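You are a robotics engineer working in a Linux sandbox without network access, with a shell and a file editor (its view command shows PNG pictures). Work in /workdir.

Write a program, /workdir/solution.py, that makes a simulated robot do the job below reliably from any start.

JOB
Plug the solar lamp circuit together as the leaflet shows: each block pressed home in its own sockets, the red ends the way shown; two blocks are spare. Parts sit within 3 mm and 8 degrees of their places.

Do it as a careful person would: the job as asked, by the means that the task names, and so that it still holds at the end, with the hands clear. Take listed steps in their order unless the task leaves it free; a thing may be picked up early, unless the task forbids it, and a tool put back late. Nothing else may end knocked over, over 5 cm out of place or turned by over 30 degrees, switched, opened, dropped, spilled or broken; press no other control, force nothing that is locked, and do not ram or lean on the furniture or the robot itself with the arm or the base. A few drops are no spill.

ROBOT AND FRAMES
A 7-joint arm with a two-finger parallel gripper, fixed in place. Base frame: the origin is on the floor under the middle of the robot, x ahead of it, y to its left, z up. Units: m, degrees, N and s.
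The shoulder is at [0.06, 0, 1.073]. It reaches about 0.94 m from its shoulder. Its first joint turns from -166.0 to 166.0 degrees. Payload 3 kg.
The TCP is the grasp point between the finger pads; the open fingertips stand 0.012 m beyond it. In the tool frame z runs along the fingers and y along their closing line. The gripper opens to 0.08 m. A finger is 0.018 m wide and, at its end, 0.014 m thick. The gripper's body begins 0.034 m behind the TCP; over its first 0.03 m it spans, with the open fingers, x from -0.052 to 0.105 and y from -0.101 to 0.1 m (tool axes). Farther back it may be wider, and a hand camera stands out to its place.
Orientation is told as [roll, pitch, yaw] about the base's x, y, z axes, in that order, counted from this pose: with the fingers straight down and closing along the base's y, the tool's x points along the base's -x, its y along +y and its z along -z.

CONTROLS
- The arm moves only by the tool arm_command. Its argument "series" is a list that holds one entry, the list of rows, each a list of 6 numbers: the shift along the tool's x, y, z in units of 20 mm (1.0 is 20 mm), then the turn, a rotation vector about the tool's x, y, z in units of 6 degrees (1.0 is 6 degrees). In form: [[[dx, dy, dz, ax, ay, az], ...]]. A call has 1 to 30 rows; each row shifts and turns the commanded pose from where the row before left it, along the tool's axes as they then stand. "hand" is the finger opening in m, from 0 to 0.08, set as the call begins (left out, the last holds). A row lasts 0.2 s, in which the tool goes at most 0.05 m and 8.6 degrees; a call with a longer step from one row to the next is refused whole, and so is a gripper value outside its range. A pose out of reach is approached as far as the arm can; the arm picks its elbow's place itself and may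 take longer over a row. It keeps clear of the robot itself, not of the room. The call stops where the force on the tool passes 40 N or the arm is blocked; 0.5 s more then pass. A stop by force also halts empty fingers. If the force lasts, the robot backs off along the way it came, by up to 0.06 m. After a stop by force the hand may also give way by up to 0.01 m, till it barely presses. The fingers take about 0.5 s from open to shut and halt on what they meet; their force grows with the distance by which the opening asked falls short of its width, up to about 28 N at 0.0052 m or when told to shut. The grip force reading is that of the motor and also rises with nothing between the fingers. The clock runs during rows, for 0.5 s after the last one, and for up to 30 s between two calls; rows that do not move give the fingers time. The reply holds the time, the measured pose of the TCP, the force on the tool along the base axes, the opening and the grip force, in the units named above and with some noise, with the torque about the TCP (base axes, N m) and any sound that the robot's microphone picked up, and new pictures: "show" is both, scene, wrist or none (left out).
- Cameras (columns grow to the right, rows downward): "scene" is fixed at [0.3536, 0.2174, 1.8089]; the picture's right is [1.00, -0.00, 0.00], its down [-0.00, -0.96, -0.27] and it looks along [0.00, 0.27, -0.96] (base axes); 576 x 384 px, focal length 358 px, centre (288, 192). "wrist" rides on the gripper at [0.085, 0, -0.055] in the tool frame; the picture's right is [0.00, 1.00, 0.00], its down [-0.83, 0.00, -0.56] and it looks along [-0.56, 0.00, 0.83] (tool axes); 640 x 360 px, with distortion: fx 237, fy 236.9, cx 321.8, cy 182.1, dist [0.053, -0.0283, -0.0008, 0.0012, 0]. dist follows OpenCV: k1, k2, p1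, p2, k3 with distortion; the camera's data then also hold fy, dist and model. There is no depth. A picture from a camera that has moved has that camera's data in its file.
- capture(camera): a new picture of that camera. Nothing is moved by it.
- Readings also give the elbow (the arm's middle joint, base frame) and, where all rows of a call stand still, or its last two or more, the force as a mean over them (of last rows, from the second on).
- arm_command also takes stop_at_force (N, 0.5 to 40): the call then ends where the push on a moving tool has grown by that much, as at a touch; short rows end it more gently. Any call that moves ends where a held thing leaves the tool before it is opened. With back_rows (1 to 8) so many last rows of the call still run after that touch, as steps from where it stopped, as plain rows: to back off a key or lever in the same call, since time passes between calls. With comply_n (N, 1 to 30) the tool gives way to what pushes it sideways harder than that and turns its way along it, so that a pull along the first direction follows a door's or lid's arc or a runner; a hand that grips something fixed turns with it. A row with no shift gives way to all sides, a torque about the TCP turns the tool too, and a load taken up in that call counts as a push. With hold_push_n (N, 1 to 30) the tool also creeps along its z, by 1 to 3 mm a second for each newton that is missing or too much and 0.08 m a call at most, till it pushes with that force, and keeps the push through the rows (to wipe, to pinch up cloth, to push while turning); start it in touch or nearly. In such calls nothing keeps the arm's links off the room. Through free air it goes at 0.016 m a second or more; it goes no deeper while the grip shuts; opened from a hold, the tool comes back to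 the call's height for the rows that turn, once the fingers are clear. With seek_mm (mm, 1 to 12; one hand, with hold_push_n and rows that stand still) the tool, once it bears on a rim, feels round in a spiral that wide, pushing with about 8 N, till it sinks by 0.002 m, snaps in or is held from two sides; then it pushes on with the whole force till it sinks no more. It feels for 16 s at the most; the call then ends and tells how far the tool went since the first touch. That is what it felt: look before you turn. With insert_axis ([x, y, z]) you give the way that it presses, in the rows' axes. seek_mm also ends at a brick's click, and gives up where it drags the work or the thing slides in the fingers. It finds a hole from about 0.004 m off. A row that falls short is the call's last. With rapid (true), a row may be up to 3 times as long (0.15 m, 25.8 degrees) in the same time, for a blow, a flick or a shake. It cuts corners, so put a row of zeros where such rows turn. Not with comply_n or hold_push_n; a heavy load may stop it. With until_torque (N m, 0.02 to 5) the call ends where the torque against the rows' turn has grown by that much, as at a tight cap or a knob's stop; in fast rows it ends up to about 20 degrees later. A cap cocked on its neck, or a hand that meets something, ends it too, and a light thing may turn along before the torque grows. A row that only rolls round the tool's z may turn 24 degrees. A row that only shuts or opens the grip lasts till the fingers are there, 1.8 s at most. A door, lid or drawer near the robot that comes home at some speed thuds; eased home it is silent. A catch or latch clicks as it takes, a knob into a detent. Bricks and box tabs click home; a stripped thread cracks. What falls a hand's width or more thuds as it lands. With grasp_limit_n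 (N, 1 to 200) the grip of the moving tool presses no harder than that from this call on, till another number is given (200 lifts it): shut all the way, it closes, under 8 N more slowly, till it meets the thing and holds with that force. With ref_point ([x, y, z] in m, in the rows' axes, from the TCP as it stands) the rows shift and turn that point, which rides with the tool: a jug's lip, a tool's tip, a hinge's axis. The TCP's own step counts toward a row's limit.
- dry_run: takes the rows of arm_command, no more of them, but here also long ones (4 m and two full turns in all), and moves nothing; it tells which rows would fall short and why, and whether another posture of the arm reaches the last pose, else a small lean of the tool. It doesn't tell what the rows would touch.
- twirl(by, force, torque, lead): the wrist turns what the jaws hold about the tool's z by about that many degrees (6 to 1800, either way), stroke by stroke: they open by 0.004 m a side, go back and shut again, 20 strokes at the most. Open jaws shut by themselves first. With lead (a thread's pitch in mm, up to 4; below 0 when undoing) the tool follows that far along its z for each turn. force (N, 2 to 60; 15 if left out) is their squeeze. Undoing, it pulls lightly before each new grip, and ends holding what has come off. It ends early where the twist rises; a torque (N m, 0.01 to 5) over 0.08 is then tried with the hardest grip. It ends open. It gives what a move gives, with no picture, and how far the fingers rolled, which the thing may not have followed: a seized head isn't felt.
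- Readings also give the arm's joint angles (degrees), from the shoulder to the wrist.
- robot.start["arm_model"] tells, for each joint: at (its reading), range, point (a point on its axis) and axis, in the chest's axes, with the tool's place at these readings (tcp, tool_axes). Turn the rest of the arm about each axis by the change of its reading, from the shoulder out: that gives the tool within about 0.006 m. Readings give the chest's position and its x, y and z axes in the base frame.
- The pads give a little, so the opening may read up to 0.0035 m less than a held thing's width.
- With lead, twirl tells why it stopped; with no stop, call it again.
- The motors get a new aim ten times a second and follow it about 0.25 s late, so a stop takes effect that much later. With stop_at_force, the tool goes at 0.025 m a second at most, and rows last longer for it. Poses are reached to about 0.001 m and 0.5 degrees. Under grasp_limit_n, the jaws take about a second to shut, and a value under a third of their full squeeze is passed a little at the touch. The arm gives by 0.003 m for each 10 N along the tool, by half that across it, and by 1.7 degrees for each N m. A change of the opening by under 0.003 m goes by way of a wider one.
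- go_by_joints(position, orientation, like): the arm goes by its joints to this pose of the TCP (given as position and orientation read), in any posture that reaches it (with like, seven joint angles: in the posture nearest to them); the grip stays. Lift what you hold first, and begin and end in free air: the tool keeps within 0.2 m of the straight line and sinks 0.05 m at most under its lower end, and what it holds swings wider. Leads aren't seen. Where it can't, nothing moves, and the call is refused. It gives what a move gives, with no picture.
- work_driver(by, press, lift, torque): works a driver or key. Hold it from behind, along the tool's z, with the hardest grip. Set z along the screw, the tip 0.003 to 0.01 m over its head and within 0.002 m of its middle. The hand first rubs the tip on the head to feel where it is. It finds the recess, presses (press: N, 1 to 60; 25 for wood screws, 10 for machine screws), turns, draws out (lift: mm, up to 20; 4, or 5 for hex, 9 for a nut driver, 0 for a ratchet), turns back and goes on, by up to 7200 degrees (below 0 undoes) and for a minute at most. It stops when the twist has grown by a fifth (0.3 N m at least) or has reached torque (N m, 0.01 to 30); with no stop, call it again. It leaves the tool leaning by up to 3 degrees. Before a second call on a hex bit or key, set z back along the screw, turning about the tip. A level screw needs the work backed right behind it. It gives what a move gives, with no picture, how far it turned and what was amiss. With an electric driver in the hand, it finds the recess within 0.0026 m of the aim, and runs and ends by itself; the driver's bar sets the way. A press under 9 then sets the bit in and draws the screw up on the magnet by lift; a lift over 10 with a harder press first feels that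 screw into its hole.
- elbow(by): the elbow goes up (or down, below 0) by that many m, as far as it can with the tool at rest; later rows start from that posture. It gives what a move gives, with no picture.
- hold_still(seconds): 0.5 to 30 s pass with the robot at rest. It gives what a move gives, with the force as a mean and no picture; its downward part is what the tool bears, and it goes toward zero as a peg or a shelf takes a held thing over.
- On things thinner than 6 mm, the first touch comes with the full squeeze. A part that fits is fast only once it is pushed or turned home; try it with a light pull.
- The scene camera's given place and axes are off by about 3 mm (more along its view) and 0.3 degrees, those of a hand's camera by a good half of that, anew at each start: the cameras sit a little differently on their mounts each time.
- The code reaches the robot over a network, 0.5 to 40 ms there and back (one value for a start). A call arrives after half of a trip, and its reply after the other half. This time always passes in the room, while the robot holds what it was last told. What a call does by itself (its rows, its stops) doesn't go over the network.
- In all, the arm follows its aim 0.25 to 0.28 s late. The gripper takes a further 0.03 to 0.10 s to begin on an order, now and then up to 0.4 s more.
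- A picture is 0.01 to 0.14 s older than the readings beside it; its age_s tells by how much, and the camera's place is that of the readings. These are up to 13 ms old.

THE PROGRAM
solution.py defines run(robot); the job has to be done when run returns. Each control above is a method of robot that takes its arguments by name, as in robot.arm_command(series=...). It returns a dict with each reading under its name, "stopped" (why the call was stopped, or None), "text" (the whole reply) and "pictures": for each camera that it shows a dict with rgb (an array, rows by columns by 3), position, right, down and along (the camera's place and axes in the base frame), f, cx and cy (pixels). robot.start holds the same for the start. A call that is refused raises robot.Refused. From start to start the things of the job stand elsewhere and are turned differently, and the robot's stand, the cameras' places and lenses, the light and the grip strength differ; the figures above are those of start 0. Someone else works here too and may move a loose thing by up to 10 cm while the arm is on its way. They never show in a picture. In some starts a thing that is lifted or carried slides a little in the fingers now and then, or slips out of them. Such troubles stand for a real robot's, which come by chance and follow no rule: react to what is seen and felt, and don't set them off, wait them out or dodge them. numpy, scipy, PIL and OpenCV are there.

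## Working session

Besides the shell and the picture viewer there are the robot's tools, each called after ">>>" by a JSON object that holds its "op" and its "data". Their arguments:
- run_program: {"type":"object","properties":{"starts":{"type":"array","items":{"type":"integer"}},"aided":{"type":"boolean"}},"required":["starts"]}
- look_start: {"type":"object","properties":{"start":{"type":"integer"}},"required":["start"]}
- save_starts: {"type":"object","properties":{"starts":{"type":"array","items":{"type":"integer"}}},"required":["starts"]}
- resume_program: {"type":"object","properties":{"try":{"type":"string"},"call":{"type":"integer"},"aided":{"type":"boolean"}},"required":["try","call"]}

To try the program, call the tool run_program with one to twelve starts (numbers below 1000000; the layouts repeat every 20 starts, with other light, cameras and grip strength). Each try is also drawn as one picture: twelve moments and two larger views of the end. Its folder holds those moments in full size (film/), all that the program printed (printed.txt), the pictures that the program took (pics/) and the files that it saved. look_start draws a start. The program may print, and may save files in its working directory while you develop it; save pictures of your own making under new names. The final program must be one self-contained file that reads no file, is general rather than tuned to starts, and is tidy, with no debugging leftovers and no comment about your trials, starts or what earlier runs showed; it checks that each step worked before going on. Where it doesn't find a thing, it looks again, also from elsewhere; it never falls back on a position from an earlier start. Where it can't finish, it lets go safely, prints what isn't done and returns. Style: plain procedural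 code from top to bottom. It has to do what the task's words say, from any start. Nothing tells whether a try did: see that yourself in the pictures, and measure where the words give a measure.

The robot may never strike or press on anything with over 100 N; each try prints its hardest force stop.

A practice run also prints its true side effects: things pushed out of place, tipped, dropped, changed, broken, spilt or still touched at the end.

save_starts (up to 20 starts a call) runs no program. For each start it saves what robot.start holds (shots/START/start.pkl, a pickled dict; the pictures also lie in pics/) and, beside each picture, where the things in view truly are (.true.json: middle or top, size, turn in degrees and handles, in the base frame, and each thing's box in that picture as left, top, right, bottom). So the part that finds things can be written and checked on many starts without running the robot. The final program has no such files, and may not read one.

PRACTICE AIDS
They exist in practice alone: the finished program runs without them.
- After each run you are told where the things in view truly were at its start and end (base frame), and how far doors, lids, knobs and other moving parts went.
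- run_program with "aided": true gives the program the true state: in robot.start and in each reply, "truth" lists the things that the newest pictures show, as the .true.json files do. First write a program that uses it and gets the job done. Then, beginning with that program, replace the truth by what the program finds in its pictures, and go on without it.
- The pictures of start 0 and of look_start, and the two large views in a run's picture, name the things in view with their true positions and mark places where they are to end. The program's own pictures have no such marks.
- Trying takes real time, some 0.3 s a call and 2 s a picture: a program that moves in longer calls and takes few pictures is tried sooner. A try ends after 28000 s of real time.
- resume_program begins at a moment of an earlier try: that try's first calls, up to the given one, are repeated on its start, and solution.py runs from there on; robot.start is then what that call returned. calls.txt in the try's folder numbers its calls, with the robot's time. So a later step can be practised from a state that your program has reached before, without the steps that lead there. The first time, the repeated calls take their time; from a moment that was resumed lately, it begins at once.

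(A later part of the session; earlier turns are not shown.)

View /workdir/pics/m0.png

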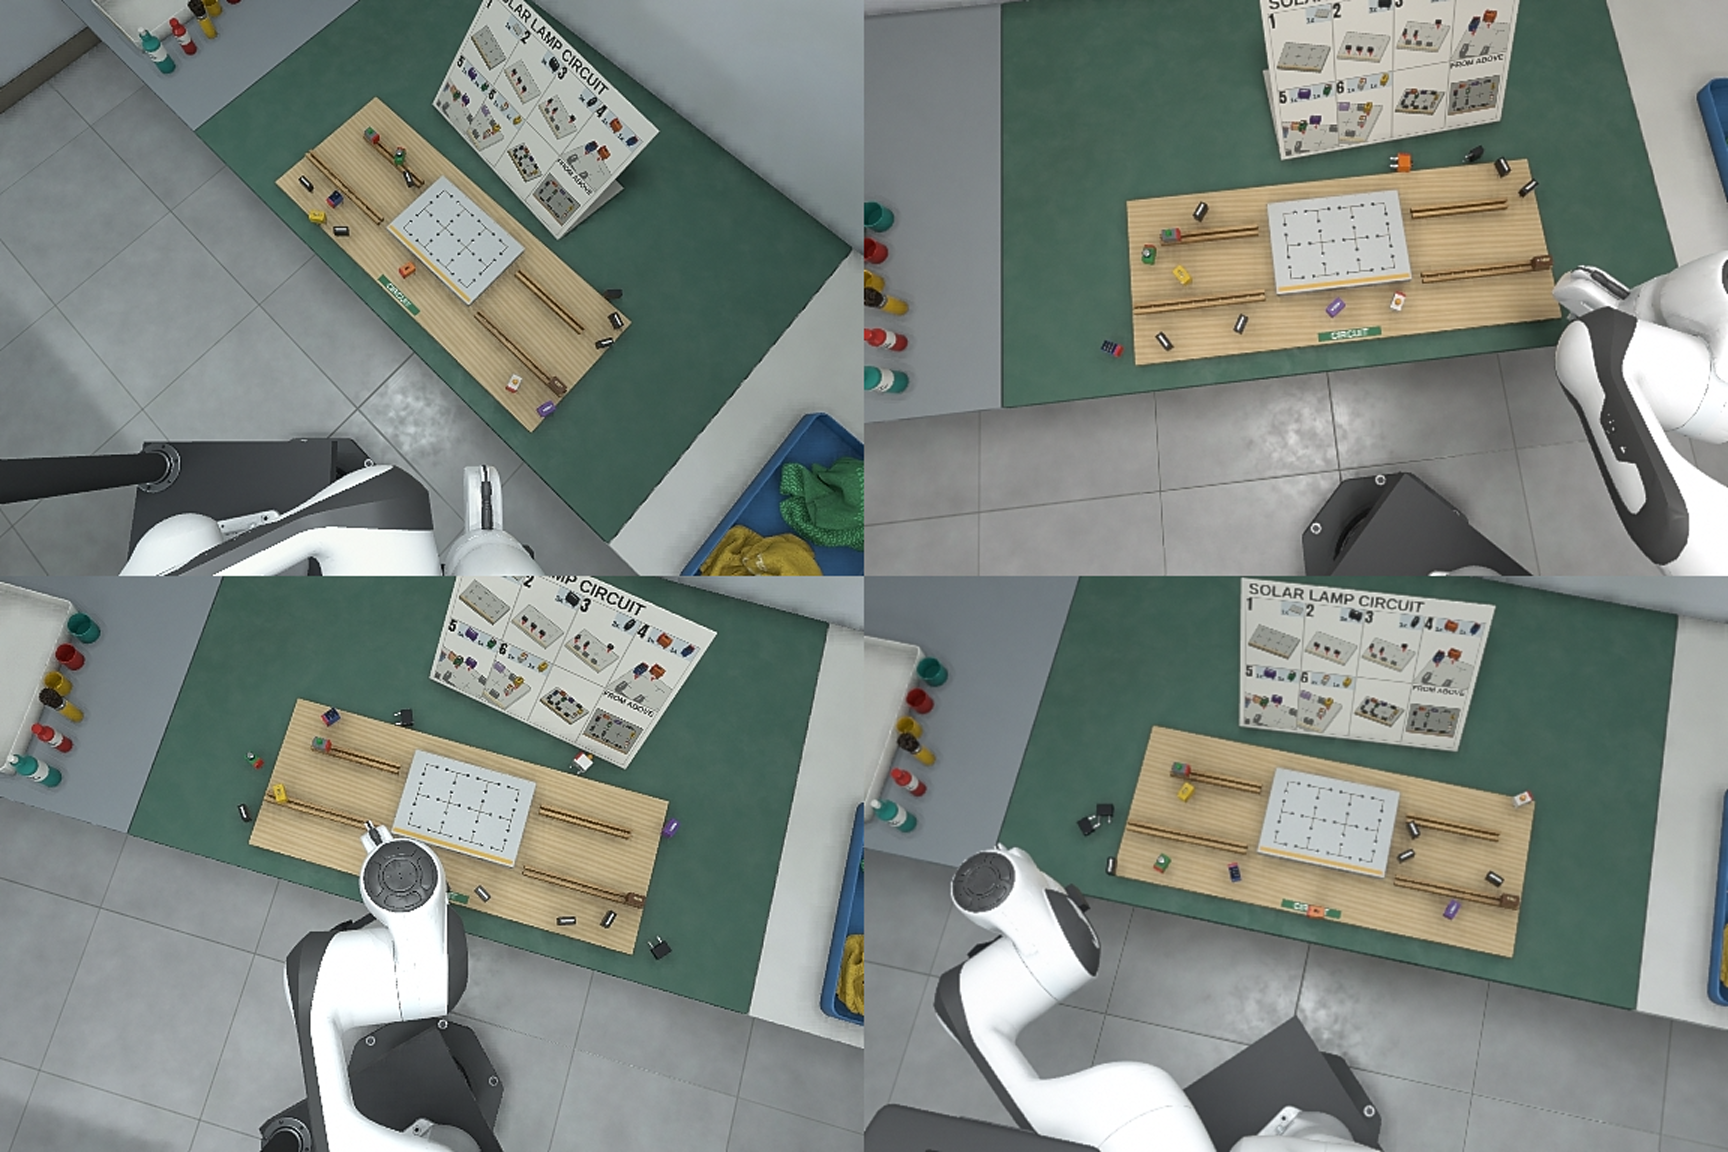

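```bash
cd /workdir; sed -n '151,400p' truths.txt | cut -c1-130 | sed 's/ block//; s/\[0.03, 0.01., 0.0..\]//'
```

```text
   circuit work board [0.35, 0.562, 0.762] [0.74, 0.3, 0.025] -45.0 0 [0.75, 0.775] 
   spare resistor [0.554, 0.28, 0.782]  -45.0 0 [0.761, 0.802] 
--- 10 [0.344, 0.4124, 1.0539] [0.0, 0.0, 0.0] [0.0001, 0.0001, 1.0731] [0.2957 0.0378 1.8153] 388.2 237.0 ['time_s', 'things']
   solar [0.444, 0.483, 0.778]  104.0 0 [0.759, 0.796] 
   diode [0.683, -0.14, 0.78]  -133.0 0 [0.759, 0.8] 
   capacitor [0.705, 0.377, 0.773]  45.0 0 [0.75, 0.797] 
   fuse [0.515, -0.189, 0.771]  149.0 0 [0.75, 0.791] 
   resistor [0.71, 0.495, 0.763]  179.0 90 [0.75, 0.777] 
   lamp [0.452, 0.091, 0.783]  -40.0 0 [0.759, 0.807] 
   link [0.41, 0.439, 0.777]  -177.0 0 [0.759, 0.795] 
   link [0.437, 0.167, 0.777]  -31.0 0 [0.759, 0.795] 
   link [0.43, 0.329, 0.777]  78.0 0 [0.759, 0.795] 
   link [0.453, -0.082, 0.777]  -135.0 0 [0.759, 0.795] 
   link [0.556, 0.61, 0.768]  -145.0 0 [0.75, 0.786] 
   link [0.549, -0.008, 0.777]  -48.0 0 [0.759, 0.795] 
   spare lamp [0.61, 0.489, 0.785]  -90.0 0 [0.761, 0.809] 
   circuit work board [0.545, 0.2, 0.762] [0.74, 0.3, 0.025] -90.0 0 [0.75, 0.775] 
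   socket panel [0.57, 0.2, 0.77] [0.236, 0.168, 0.022] -90.0 0 [0.759, 0.781] 
--- 11 [0.3905, 0.1268, 1.0824] [0.0, 0.0, 0.0] [0.0001, 0.0001, 1.0731] [0.2513 0.548  1.7884] 370.5 237.0 ['time_s', 'things']
   solar [0.482, 0.641, 0.769]  129.0 180 [0.75, 0.787] 
   diode [0.483, 0.35, 0.78]  151.0 0 [0.759, 0.8] 
   capacitor [0.353, 0.31, 0.782]  -117.0 0 [0.759, 0.806] 
   fuse [0.402, -0.015, 0.78]  -114.0 0 [0.759, 0.8] 
   resistor [0.395, 0.467, 0.78]  174.0 0 [0.759, 0.8] 
   lamp [0.37, 0.054, 0.783]  135.0 0 [0.759, 0.807] 
   link [0.627, 0.155, 0.777]  83.0 0 [0.759, 0.795] 
   link [0.42, 0.033, 0.777]  103.0 0 [0.759, 0.795] 
   link [0.447, 0.6, 0.768]  -149.0 0 [0.75, 0.786] 
   link [0.601, -0.05, 0.766]  48.0 90 [0.759, 0.773] 
   link [0.66, 0.362, 0.768]  162.0 0 [0.75, 0.786] 
   link [0.582, -0.131, 0.777]  -147.0 0 [0.759, 0.795] 
   socket panel [0.52, 0.2, 0.77] [0.236, 0.168, 0.022] -90.0 0 [0.759, 0.781] 
   circuit work board [0.495, 0.2, 0.762] [0.74, 0.3, 0.025] -90.0 0 [0.75, 0.775] 
   spare resistor [0.44, -0.144, 0.782]  -90.0 0 [0.761, 0.802] 
--- 12 [0.4372, 0.2103, 1.0628] [0.0, 0.0, 0.0] [0.0001, 0.0, 1.0732] [0.4651 0.2727 1.832 ] 325.4 237.0 ['time_s', 'things']
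   solar [0.132, 0.771, 0.778]  -134.0 0 [0.759, 0.796] 
   diode [0.235, 0.502, 0.78]  -50.0 0 [0.759, 0.8] 
   capacitor [0.034, 0.782, 0.759]  -117.0 90 [0.75, 0.768] 
   fuse [0.704, 0.349, 0.78]  -159.0 0 [0.759, 0.8] 
   resistor [0.349, 0.425, 0.78]  -55.0 0 [0.759, 0.8] 
   lamp [0.609, 0.493, 0.783]  57.0 0 [0.759, 0.807] 
   link [0.289, 0.641, 0.777]  -126.0 0 [0.759, 0.795] 
   link [0.466, 0.407, 0.766]  32.0 90 [0.759, 0.773] 
   link [0.161, 0.74, 0.777]  162.0 0 [0.759, 0.795] 
   link [0.629, 0.313, 0.777]  135.0 0 [0.759, 0.795] 
   link [0.209, 0.547, 0.777]  -35.0 0 [0.759, 0.795] 
   link [0.778, 0.453, 0.768]  -74.0 180 [0.75, 0.786] 
   spare resistor [0.59, 0.245, 0.782]  -45.0 0 [0.761, 0.802] 
   circuit work board [0.385, 0.527, 0.762] [0.74, 0.3, 0.025] -45.0 0 [0.75, 0.775] 
   socket panel [0.403, 0.544, 0.77] [0.236, 0.168, 0.022] -45.0 0 [0.759, 0.781] 
--- 13 [0.3356, 0.3447, 1.0871] [0.0, 0.0, 0.0] [0.0001, -0.0, 1.0729] [-0.0828  0.59    1.7583] 318.6 237.0 ['time_s', 'things']
   solar [0.024, 0.788, 0.768]  -109.0 90 [0.759, 0.777] 
   diode [0.47, 0.372, 0.78]  -148.0 0 [0.759, 0.8] 
   capacitor [-0.063, 0.654, 0.765]  -17.0 90 [0.75, 0.78] 
   fuse [0.599, 0.404, 0.78]  19.0 0 [0.759, 0.8] 
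   resistor [0.327, 0.803, 0.759]  53.0 90 [0.75, 0.768] 
   lamp [0.526, 0.338, 0.783]  148.0 0 [0.759, 0.807] 
   link [0.356, 0.685, 0.777]  122.0 0 [0.759, 0.795] 
   link [0.409, 0.308, 0.777]  51.0 0 [0.759, 0.795] 
   link [0.395, 0.64, 0.777]  166.0 0 [0.759, 0.795] 
   link [0.153, 0.544, 0.777]  137.0 0 [0.759, 0.795] 
   link [0.069, 0.522, 0.757]  78.0 90 [0.75, 0.764] 
   link [0.407, 0.461, 0.777]  179.0 0 [0.759, 0.795] 
   spare resistor [0.484, 0.28, 0.782]  -45.0 0 [0.761, 0.802] 
   socket panel [0.297, 0.58, 0.77] [0.236, 0.168, 0.022] -45.0 0 [0.759, 0.781] 
   circuit work board [0.279, 0.562, 0.762] [0.74, 0.3, 0.025] -45.0 0 [0.75, 0.775] 
--- 14 [-0.0149, 0.5412, 1.021] [0.0, 0.0, 0.0] [-0.0, 0.0, 1.0731] [0.0707 0.1329 1.7517] 527.5 237.0 ['time_s', 'things']
   solar [0.189, 0.446, 0.778]  -177.0 0 [0.759, 0.796] 
   diode [0.578, 0.314, 0.78]  -99.0 7 [0.758, 0.803] 
   capacitor [0.284, 0.641, 0.782]  105.0 0 [0.759, 0.806] 
   fuse [0.531, 0.224, 0.78]  -53.0 0 [0.759, 0.8] 
   resistor [0.12, 0.526, 0.78]  -93.0 0 [0.759, 0.8] 
   lamp [0.265, 0.247, 0.759]  -160.0 90 [0.75, 0.768] 
   link [0.066, 0.555, 0.777]  160.0 0 [0.759, 0.795] 
   link [0.464, 0.328, 0.777]  152.0 0 [0.759, 0.795] 
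   link [-0.005, 0.629, 0.777]  -163.0 0 [0.759, 0.795] 
   link [0.63, 0.284, 0.777]  -169.0 0 [0.759, 0.795] 
   link [0.074, 0.683, 0.777]  -76.0 0 [0.759, 0.795] 
   link [0.274, 0.332, 0.777]  -52.0 0 [0.759, 0.795] 
   spare lamp [0.156, 0.706, 0.785]  -45.0 0 [0.761, 0.809] 
   circuit work board [0.315, 0.456, 0.762] [0.74, 0.3, 0.025] -45.0 0 [0.75, 0.775] 
   socket panel [0.332, 0.474, 0.77] [0.236, 0.168, 0.022] -45.0 0 [0.759, 0.781] 
--- 15 [0.1869, 0.4691, 1.0025] [0.0, 0.0, 0.0] [0.0001, 0.0001, 1.073] [0.3226 0.2701 1.758 ] 389.5 237.0 ['time_s', 'things']
   solar [0.11, 0.52, 0.778]  151.0 0 [0.759, 0.796] 
   diode [0.5, 0.274, 0.78]  -128.0 0 [0.759, 0.8] 
   fuse [0.4, 0.28, 0.782]  17.0 4 [0.76, 0.803] 
   resistor [0.17, 0.751, 0.78]  -65.0 0 [0.759, 0.8] 
   lamp [0.465, 0.294, 0.783]  61.0 0 [0.759, 0.807] 
   link [0.152, 0.598, 0.777]  -20.0 0 [0.759, 0.795] 
   link [0.272, 0.35, 0.777]  -109.0 0 [0.759, 0.795] 
   link [0.354, 0.612, 0.777]  41.0 0 [0.759, 0.795] 
   link [0.34, 0.734, 0.768]  153.0 180 [0.75, 0.786] 
   link [0.063, 0.674, 0.777]  -104.0 0 [0.759, 0.795] 
   link [0.323, 0.284, 0.777]  -56.0 0 [0.759, 0.795] 
   socket panel [0.297, 0.509, 0.77] [0.236, 0.168, 0.022] -45.0 0 [0.759, 0.781] 
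   circuit work board [0.279, 0.491, 0.762] [0.74, 0.3, 0.025] -45.0 0 [0.75, 0.775] 
   spare lamp [0.121, 0.742, 0.785]  -45.0 0 [0.761, 0.809] 
   circuit leaflet [0.482, 0.767, 0.883] [0.42, 0.193, 0.265] -34.0 0 [0.75, 1.015] 
   spare resistor [0.484, 0.209, 0.782]  -45.0 0 [0.761, 0.802] 
--- 16 [0.5004, 0.2348, 1.1009] [0.0, 0.0, 0.0] [-0.0001, -0.0002, 1.0733] [-0.0518  0.5825  1.7335] 398.6 237.0 ['time_s', 'thing
   solar [0.57, 0.579, 0.769]  42.0 180 [0.75, 0.787] 
   diode [0.368, 0.353, 0.78]  131.0 0 [0.759, 0.8] 
   capacitor [0.105, 0.796, 0.773]  32.0 0 [0.75, 0.797] 
   fuse [0.505, 0.334, 0.78]  -108.0 0 [0.759, 0.8] 
   resistor [0.175, 0.665, 0.78]  120.0 0 [0.759, 0.8] 
   lamp [0.578, 0.488, 0.774]  130.0 0 [0.75, 0.798] 
   link [0.247, 0.782, 0.777]  -109.0 0 [0.759, 0.795] 
   link [0.279, 0.36, 0.777]  176.0 0 [0.759, 0.795] 
   link [0.084, 0.564, 0.777]  -78.0 0 [0.759, 0.795] 
   link [0.33, 0.256, 0.768]  16.0 180 [0.75, 0.786] 
   link [0.16, 0.475, 0.777]  -41.0 0 [0.759, 0.795] 
   link [0.48, 0.162, 0.777]  143.0 0 [0.759, 0.795] 
   spare resistor [0.554, 0.209, 0.782]  -45.0 0 [0.761, 0.802] 
   socket panel [0.368, 0.509, 0.77] [0.236, 0.168, 0.022] -45.0 0 [0.759, 0.781] 
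--- 17 [0.1089, 0.5025, 1.0379] [0.0, 0.0, 0.0] [0.0002, 0.0001, 1.0729] [0.0608 0.2508 2.1513] 527.5 237.0 ['time_s', 'things']
   solar [0.037, 0.792, 0.769]  -58.0 0 [0.75, 0.787] 
   diode [0.566, 0.543, 0.78]  -16.0 0 [0.759, 0.8] 
   capacitor [0.274, 0.815, 0.782]  -108.0 0 [0.759, 0.806] 
   fuse [0.707, 0.349, 0.78]  -27.0 0 [0.759, 0.8] 
   resistor [0.179, 0.712, 0.78]  -98.0 0 [0.759, 0.8] 
   lamp [0.736, 0.432, 0.765]  -2.0 90 [0.75, 0.78] 
   link [0.198, 0.581, 0.777]  -166.0 0 [0.759, 0.795] 
   link [0.569, 0.486, 0.777]  125.0 0 [0.759, 0.795] 
   link [0.452, 0.374, 0.779]  -179.0 0 [0.761, 0.797] 
   link [0.462, 0.264, 0.777]  159.0 0 [0.759, 0.795] 
   link [0.289, 0.47, 0.777]  -159.0 0 [0.759, 0.795] 
   link [0.615, 0.279, 0.777]  161.0 0 [0.759, 0.795] 
   spare lamp [0.227, 0.777, 0.785]  -45.0 0 [0.761, 0.809] 
   circuit work board [0.385, 0.527, 0.762] [0.74, 0.3, 0.025] -45.0 0 [0.75, 0.775] 
   socket panel [0.403, 0.544, 0.77] [0.236, 0.168, 0.022] -45.0 0 [0.759, 0.781] 
--- 18 [-0.0775, 0.381, 1.0764] [0.0, 0.0, 0.0] [-0.0, 0.0004, 1.0729] [0.2495 0.1147 1.7883] 362.7 237.0 ['time_s', 'things']
   solar [0.284, 0.74, 0.778]  -65.0 0 [0.759, 0.796] 
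   diode [0.514, 0.17, 0.78]  129.0 0 [0.759, 0.8] 
   capacitor [0.156, 0.688, 0.782]  34.0 0 [0.759, 0.806] 
   fuse [0.611, 0.419, 0.78]  147.0 0 [0.759, 0.8] 
   resistor [0.1, 0.605, 0.78]  13.0 0 [0.759, 0.8] 
   lamp [0.554, 0.518, 0.774]  77.0 0 [0.75, 0.798] 
   link [-0.006, 0.75, 0.768]  -4.0 0 [0.75, 0.786] 
   link [0.668, 0.331, 0.777]  -151.0 0 [0.759, 0.795] 
   link [0.059, 0.671, 0.777]  -32.0 0 [0.759, 0.795] 
   link [0.318, 0.278, 0.757]  -126.0 90 [0.75, 0.764] 
   link [0.156, 0.53, 0.777]  -50.0 0 [0.759, 0.795] 
   link [0.284, 0.433, 0.777]  -36.0 0 [0.759, 0.795] 
--- 19 [0.222, 0.4661, 1.0621] [0.0, 0.0, 0.0] [0.0, -0.0, 1.0729] [-0.2434  0.4246  2.1207] 527.5 237.0 ['time_s', 'things']
   solar [0.22, 0.719, 0.778]  -106.0 0 [0.759, 0.796] 
   diode [0.484, 0.513, 0.771]  132.0 0 [0.75, 0.791] 
   capacitor [-0.044, 0.593, 0.766]  -113.0 98 [0.748, 0.783] 
   fuse [0.353, 0.237, 0.78]  -154.0 0 [0.759, 0.8] 
   resistor [0.104, 0.48, 0.78]  -133.0 0 [0.759, 0.8] 
   lamp [0.479, 0.327, 0.768]  130.0 90 [0.759, 0.777] 
   link [0.217, 0.826, 0.765]  -140.0 90 [0.75, 0.78] 
   link [0.448, 0.554, 0.768]  -125.0 0 [0.75, 0.786] 
   link [-0.064, 0.803, 0.768]  -19.0 0 [0.75, 0.786] 
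   link [0.453, 0.298, 0.777]  -74.0 0 [0.759, 0.795] 
   link [-0.138, 0.728, 0.768]  -81.0 0 [0.75, 0.786] 
   link [0.204, 0.375, 0.777]  -82.0 0 [0.759, 0.795] 
   socket panel [0.262, 0.544, 0.77] [0.236, 0.168, 0.022] -45.0 0 [0.759, 0.781] 
   circuit work board [0.244, 0.527, 0.762] [0.74, 0.3, 0.025] -45.0 0 [0.75, 0.775] 
   spare resistor [0.448, 0.245, 0.782]  -45.0 0 [0.761, 0.802] 
   circuit leaflet [0.473, 0.745, 0.883] [0.42, 0.193, 0.265] -48.0 0 [0.75, 1.015] 
```

View /workdir/pics/m8.png

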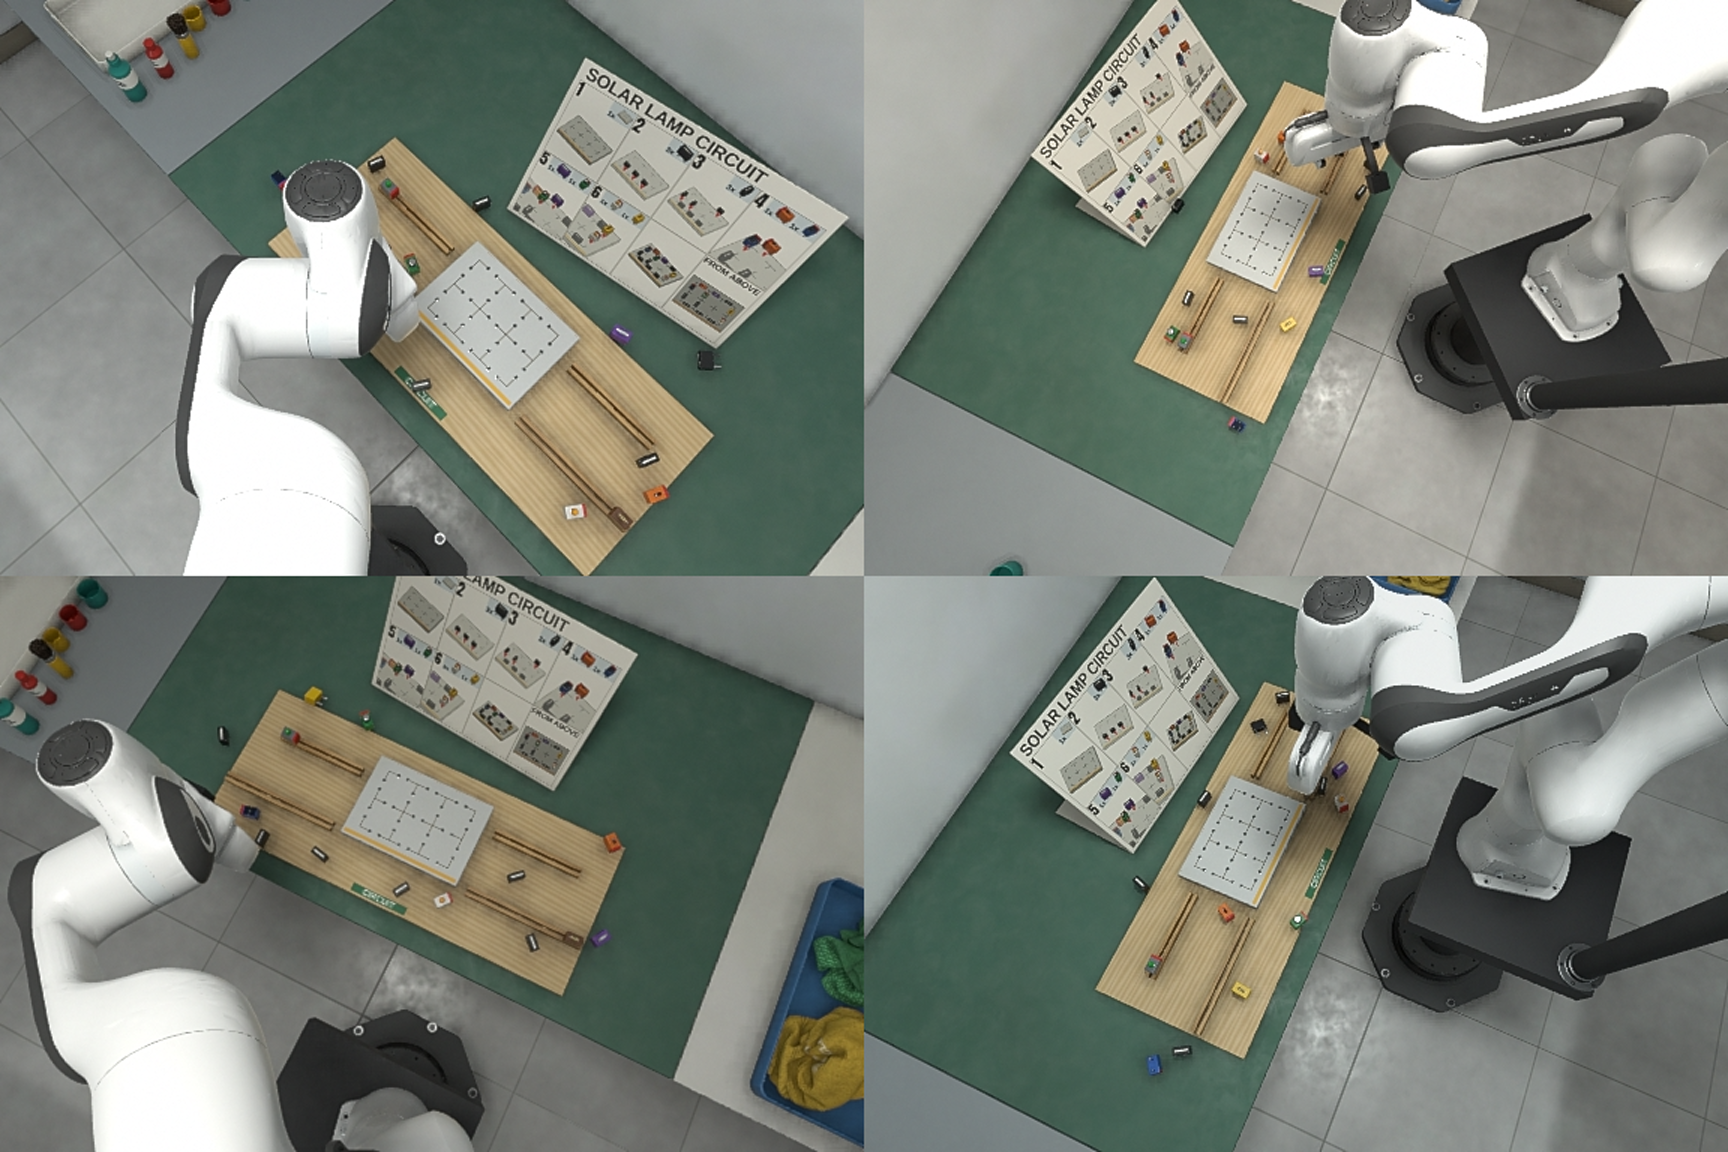

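```bash
mkdir -p /workdir/dev; cd /workdir; cat > dev/base.py <<'EOF'
import numpy as np, cv2, pickle
from scipy.spatial.transform import Rotation as Rot
R0=np.diag([-1.,1.,-1.])
def Rz(d): return Rot.from_euler('z',d,degrees=True).as_matrix()
def Ry(d): return Rot.from_euler('y',d,degrees=True).as_matrix()
def Rx(d): return Rot.from_euler('x',d,degrees=True).as_matrix()
def pose(r): return np.array(r['position'],float), Rot.from_euler('xyz',r['orientation'],degrees=True).as_matrix()@R0
S={}
def rows_to(p0,Ra,p1,Rb,step=0.045,turn=8.0):
    rv=Rot.from_matrix(Ra.T@Rb).as_rotvec()
    n=int(max(1,np.ceil(np.linalg.norm(p1-p0)/step),np.ceil(np.degrees(np.linalg.norm(rv))/turn)))
    rows=[];R=Ra
    for i in range(n):
        rows.append(list(R.T@(p1-p0)/n/0.02)+list(np.degrees(rv)/n/6))
        R=R@Rot.from_rotvec(rv/n).as_matrix()
    return [[float(v) for v in r] for r in rows]
def move(robot,p,R,step=0.045,turn=8.0,show=None,**kw):
    p0,Ra=pose(S['r'])
    rows=rows_to(p0,Ra,np.array(p,float),R,step,turn)
    while rows:
        k=dict(kw)
        if len(rows)<=30 and show: k['show']=show
        S['r']=robot.arm_command(series=[rows[:30]],**k); rows=rows[30:]
        if S['r']['stopped']: print('stopped',S['r']['stopped']); break
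    p0,Ra=pose(S['r'])
    print('err',np.round((p0-p)*1000,1),round(np.degrees(Rot.from_matrix(Ra.T@R).magnitude()),2),S['r']['joint angles'],S['r']['clock'])
    return S['r']
CAM=np.array([0.085,0,-0.055]); ALONG=np.array([-0.5615,0,0.8275])
def look(robot,target,dist,yaw,elev,show='wrist'):
    # camera looks at target, heading yaw, elev degrees below the level
    tilt=np.degrees(np.arcsin(0.8275))
    R=Rz(yaw)@Ry(elev-tilt)@R0
    p=np.array(target)-R@ALONG*dist-R@CAM
    return move(robot,p,R,show=show)
EOF
cat dev/base.py > solution.py; cat >> solution.py <<'EOF'
def run(robot):
    S['r']=robot.start
    print([k for k in dir(robot) if not k.startswith('_')])
    print(robot.start.get('truth'))
    c=np.array([0.583,0.597,0.883]); a=np.radians(-41)
    ex=np.array([np.cos(a),np.sin(a),0]); ey=np.array([-np.sin(a),np.cos(a),0])
    r=look(robot,c,0.36,49,35)
    print(r['text'])
    r=look(robot,c,0.27,49,35)
    for u,v in [(-0.15,0.05),(-0.05,0.05),(0.05,0.05),(0.15,0.05),(0.15,-0.06),(0.05,-0.06),(-0.05,-0.06),(-0.15,-0.06)]:
        t=c+ex*u+(ey*0.5+np.array([0,0,0.866]))*v
        look(robot,t,0.17,49,40)
    pc=np.array([0.332,0.474,0.781])
    look(robot,pc,0.30,45,70)
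    look(robot,pc,0.2,45,90)
    look(robot,pc,0.16,45,56)
    print(S['r']['text']); print(S['r'].get('truth'))
EOF
```

```text
(no output)
```

>>> {"op": "run_program", "data": {"starts": [5], "aided": true}}

```text
start 5: the program ran to its end; ended at 19 s after 13 calls; force stops 0; side effects: none; picture: runs/003_start5/film.png
truly, at the start (base frame, m): solar block middle [0.31, 0.789, 0.759], turned 68.0 degrees; diode block middle [0.358, 0.644, 0.765], turned -138.0 degrees; capacitor block middle [0.1, 0.523, 0.782], turned 40.0 degrees; fuse block middle [0.45, 0.526, 0.78], turned 134.0 degrees; resistor block middle [0.284, 0.236, 0.759], turned 132.0 degrees; lamp block middle [0.583, 0.321, 0.783], turned -41.0 degrees; link block middle [0.215, 0.361, 0.777], turned 92.0 degrees; link block middle [0.503, 0.26, 0.777], turned -171.0 degrees; link block middle [0.031, 0.72, 0.768], turned -87.0 degrees; link block middle [0.153, 0.426, 0.777], turned 29.0 degrees; link block middle [0.206, 0.67, 0.779], turned -155.0 degrees; link block middle [0.491, 0.319, 0.777], turned 57.0 degrees; spare resistor block middle [0.519, 0.174, 0.782], turned -45.0 degrees; socket panel middle [0.332, 0.474, 0.77], turned -45.0 degrees; circuit work board middle [0.315, 0.456, 0.762], turned -45.0 degrees; circuit leaflet middle [0.583, 0.597, 0.883], turned -41.0 degrees
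truly, at the end (base frame, m): solar block middle [0.31, 0.789, 0.759], turned 68.0 degrees; diode block middle [0.358, 0.644, 0.765], turned -138.0 degrees; capacitor block middle [0.1, 0.523, 0.782], turned 40.0 degrees; fuse block middle [0.45, 0.526, 0.78], turned 134.0 degrees; resistor block middle [0.284, 0.236, 0.759], turned 132.0 degrees; lamp block middle [0.583, 0.321, 0.783], turned -41.0 degrees; link block middle [0.215, 0.361, 0.777], turned 92.0 degrees; link block middle [0.031, 0.72, 0.768], turned -87.0 degrees; link block middle [0.153, 0.426, 0.777], turned 29.0 degrees; link block middle [0.206, 0.67, 0.779], turned -155.0 degrees; link block middle [0.491, 0.319, 0.777], turned 57.0 degrees; socket panel middle [0.332, 0.474, 0.77], turned -45.0 degrees; circuit work board middle [0.315, 0.456, 0.762], turned -45.0 degrees; circuit leaflet middle [0.583, 0.597, 0.883], turned -41.0 degrees; spare lamp block middle [0.156, 0.706, 0.785], turned -45.0 degrees
 32.5, 17.2]
elbow: [0.1554, 0.1514, 1.3478]
joints allow a turn about the tool's z of: [140.0, -260.0]
chest position: [-0.0001, 0.0, 1.0729]
chest axes: [[1.0, 0.0, 0.0], [0.0, 1.0, -0.0001], [0.0, 0.0001, 1.0]]
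[{'name': 'solar block', 'centre': [0.31, 0.789, 0.759], 'size': [0.03, 0.018, 0.037], 'yaw': 68.0, 'tilt': 90, 'foot_top_z': [0.75, 0.768]}, {'name': 'diode block', 'centre': [0.358, 0.644, 0.765], 'size': [0.03, 0.018, 0.041], 'yaw': -138.0, 'tilt': 90, 'foot_top_z': [0.75, 0.78]}, {'name': 'capacitor block', 'centre': [0.1, 0.523, 0.782], 'size': [0.03, 0.018, 0.047], 'yaw': 40.0, 'tilt': 0, 'foot_top_z': [0.759, 0.806]}, {'name': 'fuse block', 'centre': [0.45, 0.526, 0.78], 'size': [0.03, 0.018, 0.041], 'yaw': 134.0, 'tilt': 0, 'foot_top_z': [0.759, 0.8]}, {'name': 'resistor block', 'centre': [0.284, 0.236, 0.759], 'size': [0.03, 0.018, 0.041], 'yaw': 132.0, 'tilt': 90, 'foot_top_z': [0.75, 0.768]}, {'name': 'lamp block', 'centre': [0.583, 0.321, 0.783], 'size': [0.03, 0.018, 0.048], 'yaw': -41.0, 'tilt': 0, 'foot_top_z': [0.759, 0.807]}, {'name': 'link block', 'centre': [0.215, 0.361, 0.777], 'size': [0.03, 0.014, 0.036], 'yaw': 92.0, 'tilt': 0, 'foot_top_z': [0.759, 0.795]}, {'name': 'link block', 'centre': [0.503, 0.26, 0.777], 'size': [0.03, 0.014, 0.036], 'yaw': -171.0, 'tilt': 0, 'foot_top_z': [0.759, 0.795]}, {'name': 'link block', 'centre': [0.031, 0.72, 0.768], 'size': [0.03, 0.014, 0.036], 'yaw': -87.0, 'tilt': 0, 'foot_top_z': [0.75, 0.786]}, {'name': 'link block', 'centre': [0.153, 0.426, 0.777], 'size': [0.03, 0.014, 0.036], 'yaw': 29.0, 'tilt': 0, 'foot_top_z': [0.759, 0.795]}, {'name': 'link block', 'centre': [0.206, 0.67, 0.779], 'size': [0.03, 0.014, 0.036], 'yaw': -155.0, 'tilt': 4, 'foot_top_z': [0.76, 0.798]}, {'name': 'link block', 'centre': [0.491, 0.319, 0.777], 'size': [0.03, 0.014, 0.036], 'yaw': 57.0, 'tilt': 0, 'foot_top_z': [0.759, 0.795]}, {'name': 'socket panel', 'centre': [0.332, 0.474, 0.77], 'size': [0.236, 0.168, 0.022], 'yaw': -45.0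, 'tilt': 0, 'foot_top_z': [0.759, 0.781]}, {'name': 'circuit work board', 'centre': [0.315, 0.456, 0.762], 'size': [0.74, 0.3, 0.025], 'yaw': -45.0, 'tilt': 0, 'foot_top_z': [0.75, 0.775]}, {'name': 'circuit leaflet', 'centre': [0.583, 0.597, 0.883], 'size': [0.42, 0.193, 0.265], 'yaw': -41.0, 'tilt': 0, 'foot_top_z': [0.75, 1.015]}, {'name': 'spare lamp block', 'centre': [0.156, 0.706, 0.785], 'size': [0.03, 0.018, 0.048], 'yaw': -45.0, 'tilt': 0, 'foot_top_z': [0.761, 0.809]}]
```

```bash
cd /workdir/runs/003_start5; ls . pics; cut -c1-300 printed.txt; cat calls.txt | cut -c1-200
```

```text
.:
calls.txt
film
film.png
pics
printed.txt
solution.py

pics:
000_scene.json
000_scene.png
000_wrist.json
000_wrist.png
001_wrist.json
001_wrist.png
002_wrist.json
002_wrist.png
003_wrist.json
003_wrist.png
005_wrist.json
005_wrist.png
006_wrist.json
006_wrist.png
007_wrist.json
007_wrist.png
008_wrist.json
008_wrist.png
010_wrist.json
010_wrist.png
011_wrist.json
011_wrist.png
012_wrist.json
012_wrist.png
013_wrist.json
013_wrist.png
015_wrist.json
015_wrist.png
016_wrist.json
016_wrist.png
['Refused', 'start']
[{'name': 'solar block', 'centre': [0.31, 0.789, 0.759], 'size': [0.03, 0.018, 0.037], 'yaw': 68.0, 'tilt': 90, 'foot_top_z': [0.75, 0.768]}, {'name': 'diode block', 'centre': [0.358, 0.644, 0.765], 'size': [0.03, 0.018, 0.041], 'yaw': -138.0, 'tilt': 90, 'foot_top_z': [0.75, 0.78]}, {'name': 'capac
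err [ 0.1  0.1 -0.2] 0.11 [42.6, 0.1, 6.1, 125.8, 0.2, 33.3, -0.5] 2.5
clock: 2.5
position: [0.4546, 0.4493, 1.0681]
orientation: [0.0, -20.8, 49.1]
contact_force: [-0.5, -0.3, 0.5]
moment: [0.04, 0.0, -0.01]
gripper_width: 0.0799
gripper_force: 0.1
joint angles: [42.6, 0.1, 6.1, 125.8, 0.2, 33.3, -0.5]
elbow: [0.1127, 0.0604, 1.3891]
joints allow a turn about the tool's z of: [110.0, -200.0]
chest position: [-0.0002, -0.0002, 1.0729]
chest axes: [[1.0, 0.0001, 0.0001], [-0.0001, 1.0, 0.0001], [-0.0001, -0.0001, 1.0]]
err [-0.4  0.9  0.5] 0.24 [43.0, 15.8, 6.0, 112.9, -2.8, 30.7, 1.8] 3.4
err [ 0.1 -1.9  0.2] 0.12 [55.6, 41.7, 6.4, 71.3, -9.3, 51.9, 15.6] 5.8
err [0.5 0.7 0.1] 0.12 [47.6, 39.2, 6.8, 75.7, -7.0, 49.7, 7.1] 7.7
err [-0.9 -0.7 -1.2] 0.17 [40.9, 38.9, 5.5, 76.3, -2.9, 49.1, -2.8] 8.8
err [-0.5  2.  -0.1] 0.17 [33.6, 42.6, 5.8, 69.8, -0.9, 52.3, -11.4] 10.0
err [ 1.  -1.5  0.8] 0.28 [31.3, 38.0, 6.2, 92.5, -0.5, 34.0, -13.0] 11.1
err [-0.5 -0.8 -0.5] 0.42 [40.1, 35.6, 5.2, 96.5, -3.4, 32.5, -2.2] 12.3
err [ 0.9  1.3 -0.7] 0.25 [49.1, 35.9, 4.1, 96.2, -6.5, 32.3, 8.4] 13.4
err [0.1 0.3 0.9] 0.12 [57.7, 37.9, 3.5, 92.3, -9.2, 34.6, 18.0] 14.6
err [-0.4 -0.   0.3] 0.22 [51.4, 7.0, 8.8, 120.1, 2.9, 66.4, 13.9] 16.3
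err [-0.3  0.   0.2] 0.49 [53.1, 39.7, 4.9, 85.9, 3.9, 88.1, 11.0] 17.5
err [ 0.3 -0.6 -0.1] 0.36 [56.7, 18.6, 3.4, 129.1, -2.3, 32.5, 17.2] 19.0
clock: 19.0
position: [0.329, 0.4701, 0.8583]
orientation: [-0.2, 0.1, 44.7]
contact_force: [0.3, 0.0, 0.2]
moment: [-0.02, 0.01, 0.01]
gripper_width: 0.0799
gripper_force: 0.0
joint angles: [56.7, 18.6, 3.4, 129.1, -2.3, 32.5, 17.2]
elbow: [0.1554, 0.1514, 1.3478]
joints allow a turn about the tool's z of: [140.0, -260.0]
chest position: [-0.0001, 0.0, 1.0729]
chest axes: [[1.0, 0.0, 0.0], [0.0, 1.0, -0.0001], [0.0, 0.0001, 1.0]]
[{'name': 'solar block', 'centre': [0.31, 0.789, 0.759], 'size': [0.03, 0.018, 0.037], 'yaw': 68.0, 'tilt': 90, 'foot_top_z': [0.75, 0.768]}, {'name': 'diode block', 'centre': [0.358, 0.644, 0.765], 'size': [0.03, 0.018, 0.041], 'yaw': -138.0, 'tilt': 90, 'foot_top_z': [0.75, 0.78]}, {'name': 'capac
1 2.5 s arm_command
2 3.4 s arm_command
3 5.8 s arm_command
4 7.7 s arm_command
5 8.8 s arm_command
6 10.0 s arm_command
7 11.1 s arm_command
8 12.3 s arm_command
9 13.4 s arm_command
10 14.6 s arm_command
11 16.3 s arm_command
12 17.5 s arm_command
13 19.0 s arm_command
```

View /workdir/runs/003_start5/film.png

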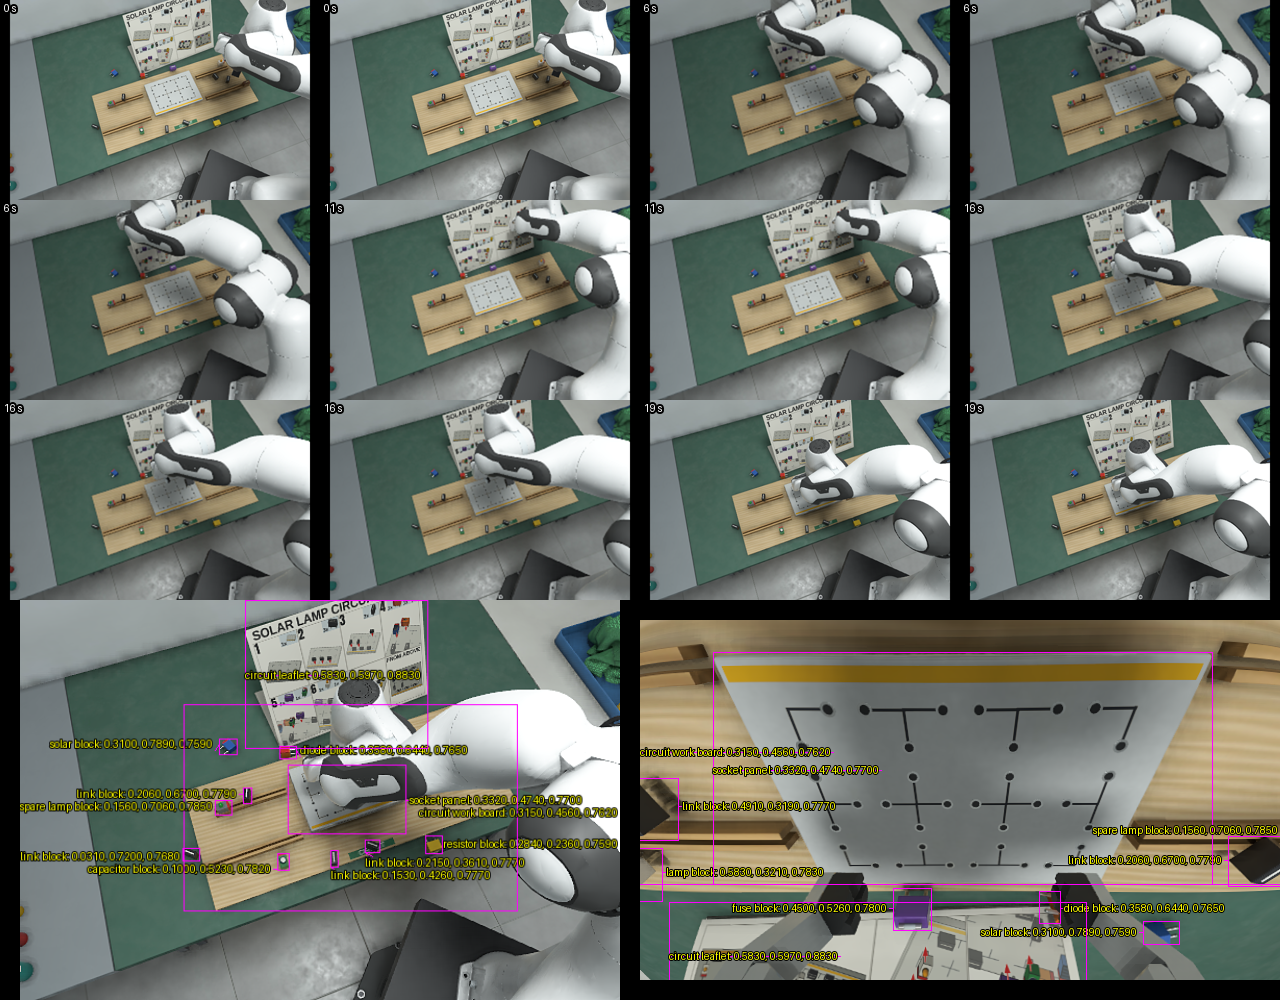

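```bash
cd /workdir; cat > dev/mont.py <<'EOF'
import sys,cv2,numpy as np
# usage: mont.py out cols scale rot files...
out,cols,sc,rot=sys.argv[1],int(sys.argv[2]),float(sys.argv[3]),int(sys.argv[4])
ims=[]
for f in sys.argv[5:]:
    im=cv2.imread(f)
    if rot: im=im[::-1,::-1].copy()
    im=cv2.resize(im,None,fx=sc,fy=sc,interpolation=cv2.INTER_CUBIC if sc>=1 else cv2.INTER_AREA)
    cv2.putText(im,f.split('/')[-1][:-4],(3,14),0,0.45,(255,255,0),1)
    ims.append(im)
h=max(i.shape[0] for i in ims); w=max(i.shape[1] for i in ims)
ims=[cv2.copyMakeBorder(i,0,h-i.shape[0],0,w-i.shape[1],0) for i in ims]
while len(ims)%cols: ims.append(ims[0]*0)
cv2.imwrite(out,np.vstack([np.hstack(ims[i:i+cols]) for i in range(0,len(ims),cols)]))
EOF
P=runs/003_start5/pics; python3 dev/mont.py pics/a.png 1 2 1 $P/002_wrist.png; python3 dev/mont.py pics/b.png 2 1.4 1 $P/003_wrist.png $P/005_wrist.png $P/006_wrist.png $P/007_wrist.png;  python3 dev/mont.py pics/c.png 2 1.4 1 $P/008_wrist.png $P/010_wrist.png $P/011_wrist.png $P/012_wrist.png
```

```text
(no output)
```

View /workdir/pics/a.png

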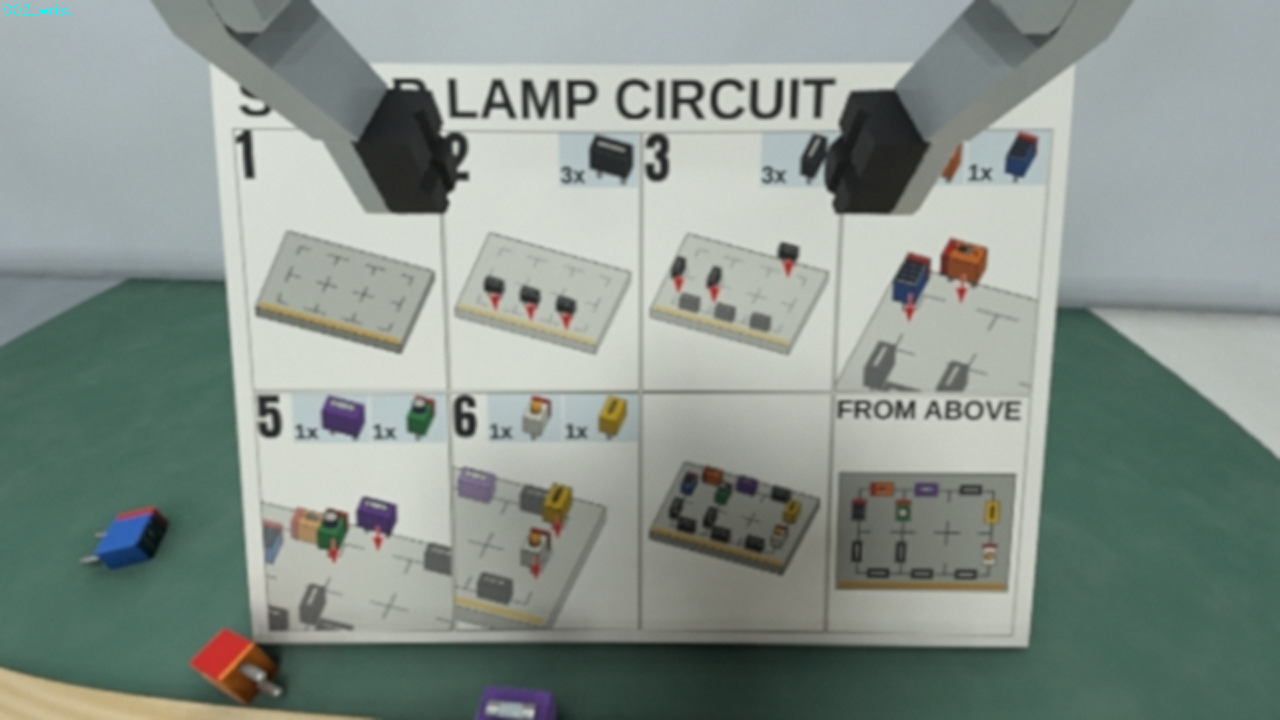

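View /workdir/pics/c.png

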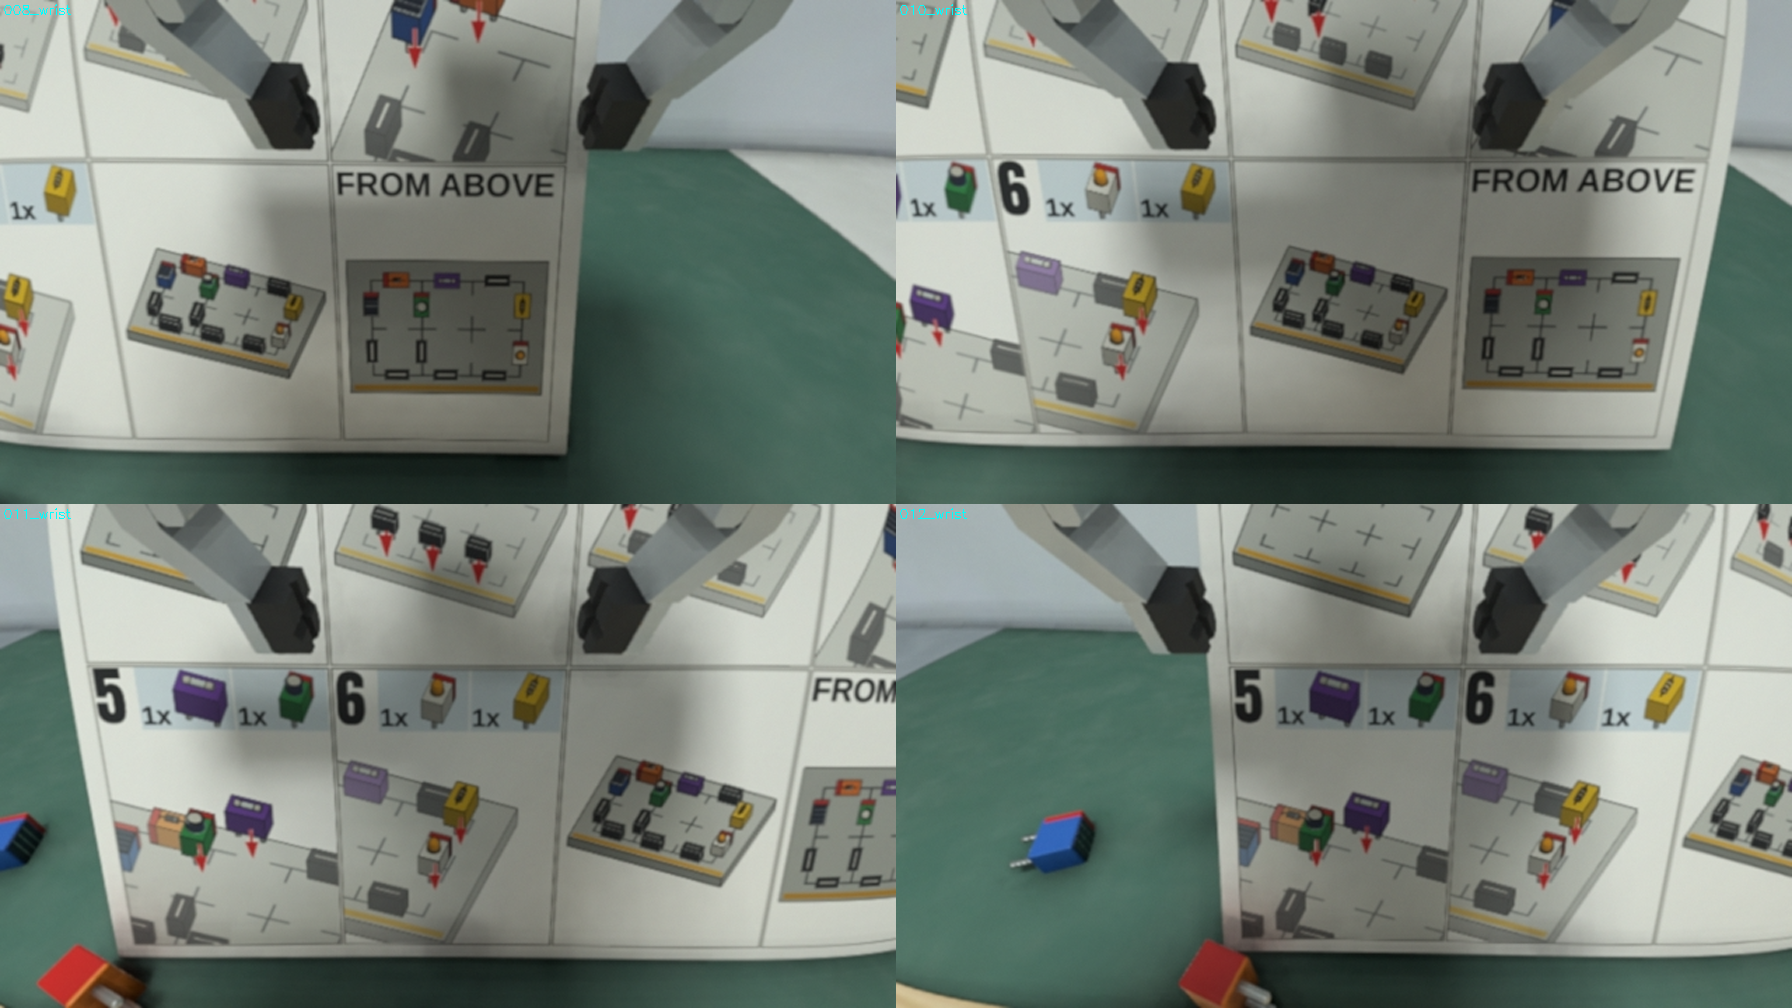

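```bash
cd /workdir; P=runs/003_start5/pics; python3 -c "
import cv2,numpy as np
a=cv2.imread('$P/008_wrist.png')[::-1,::-1][175:295,235:405]
b=cv2.imread('$P/007_wrist.png')[::-1,::-1][110:230,235:405]
cv2.imwrite('pics/a.png',cv2.resize(np.hstack([a,b]),None,fx=5,fy=5,interpolation=cv2.INTER_CUBIC))
"; python3 dev/mont.py pics/b.png 2 1.4 1 $P/013_wrist.png $P/015_wrist.png $P/016_wrist.png $P/001_wrist.png
```

```text
(no output)
```

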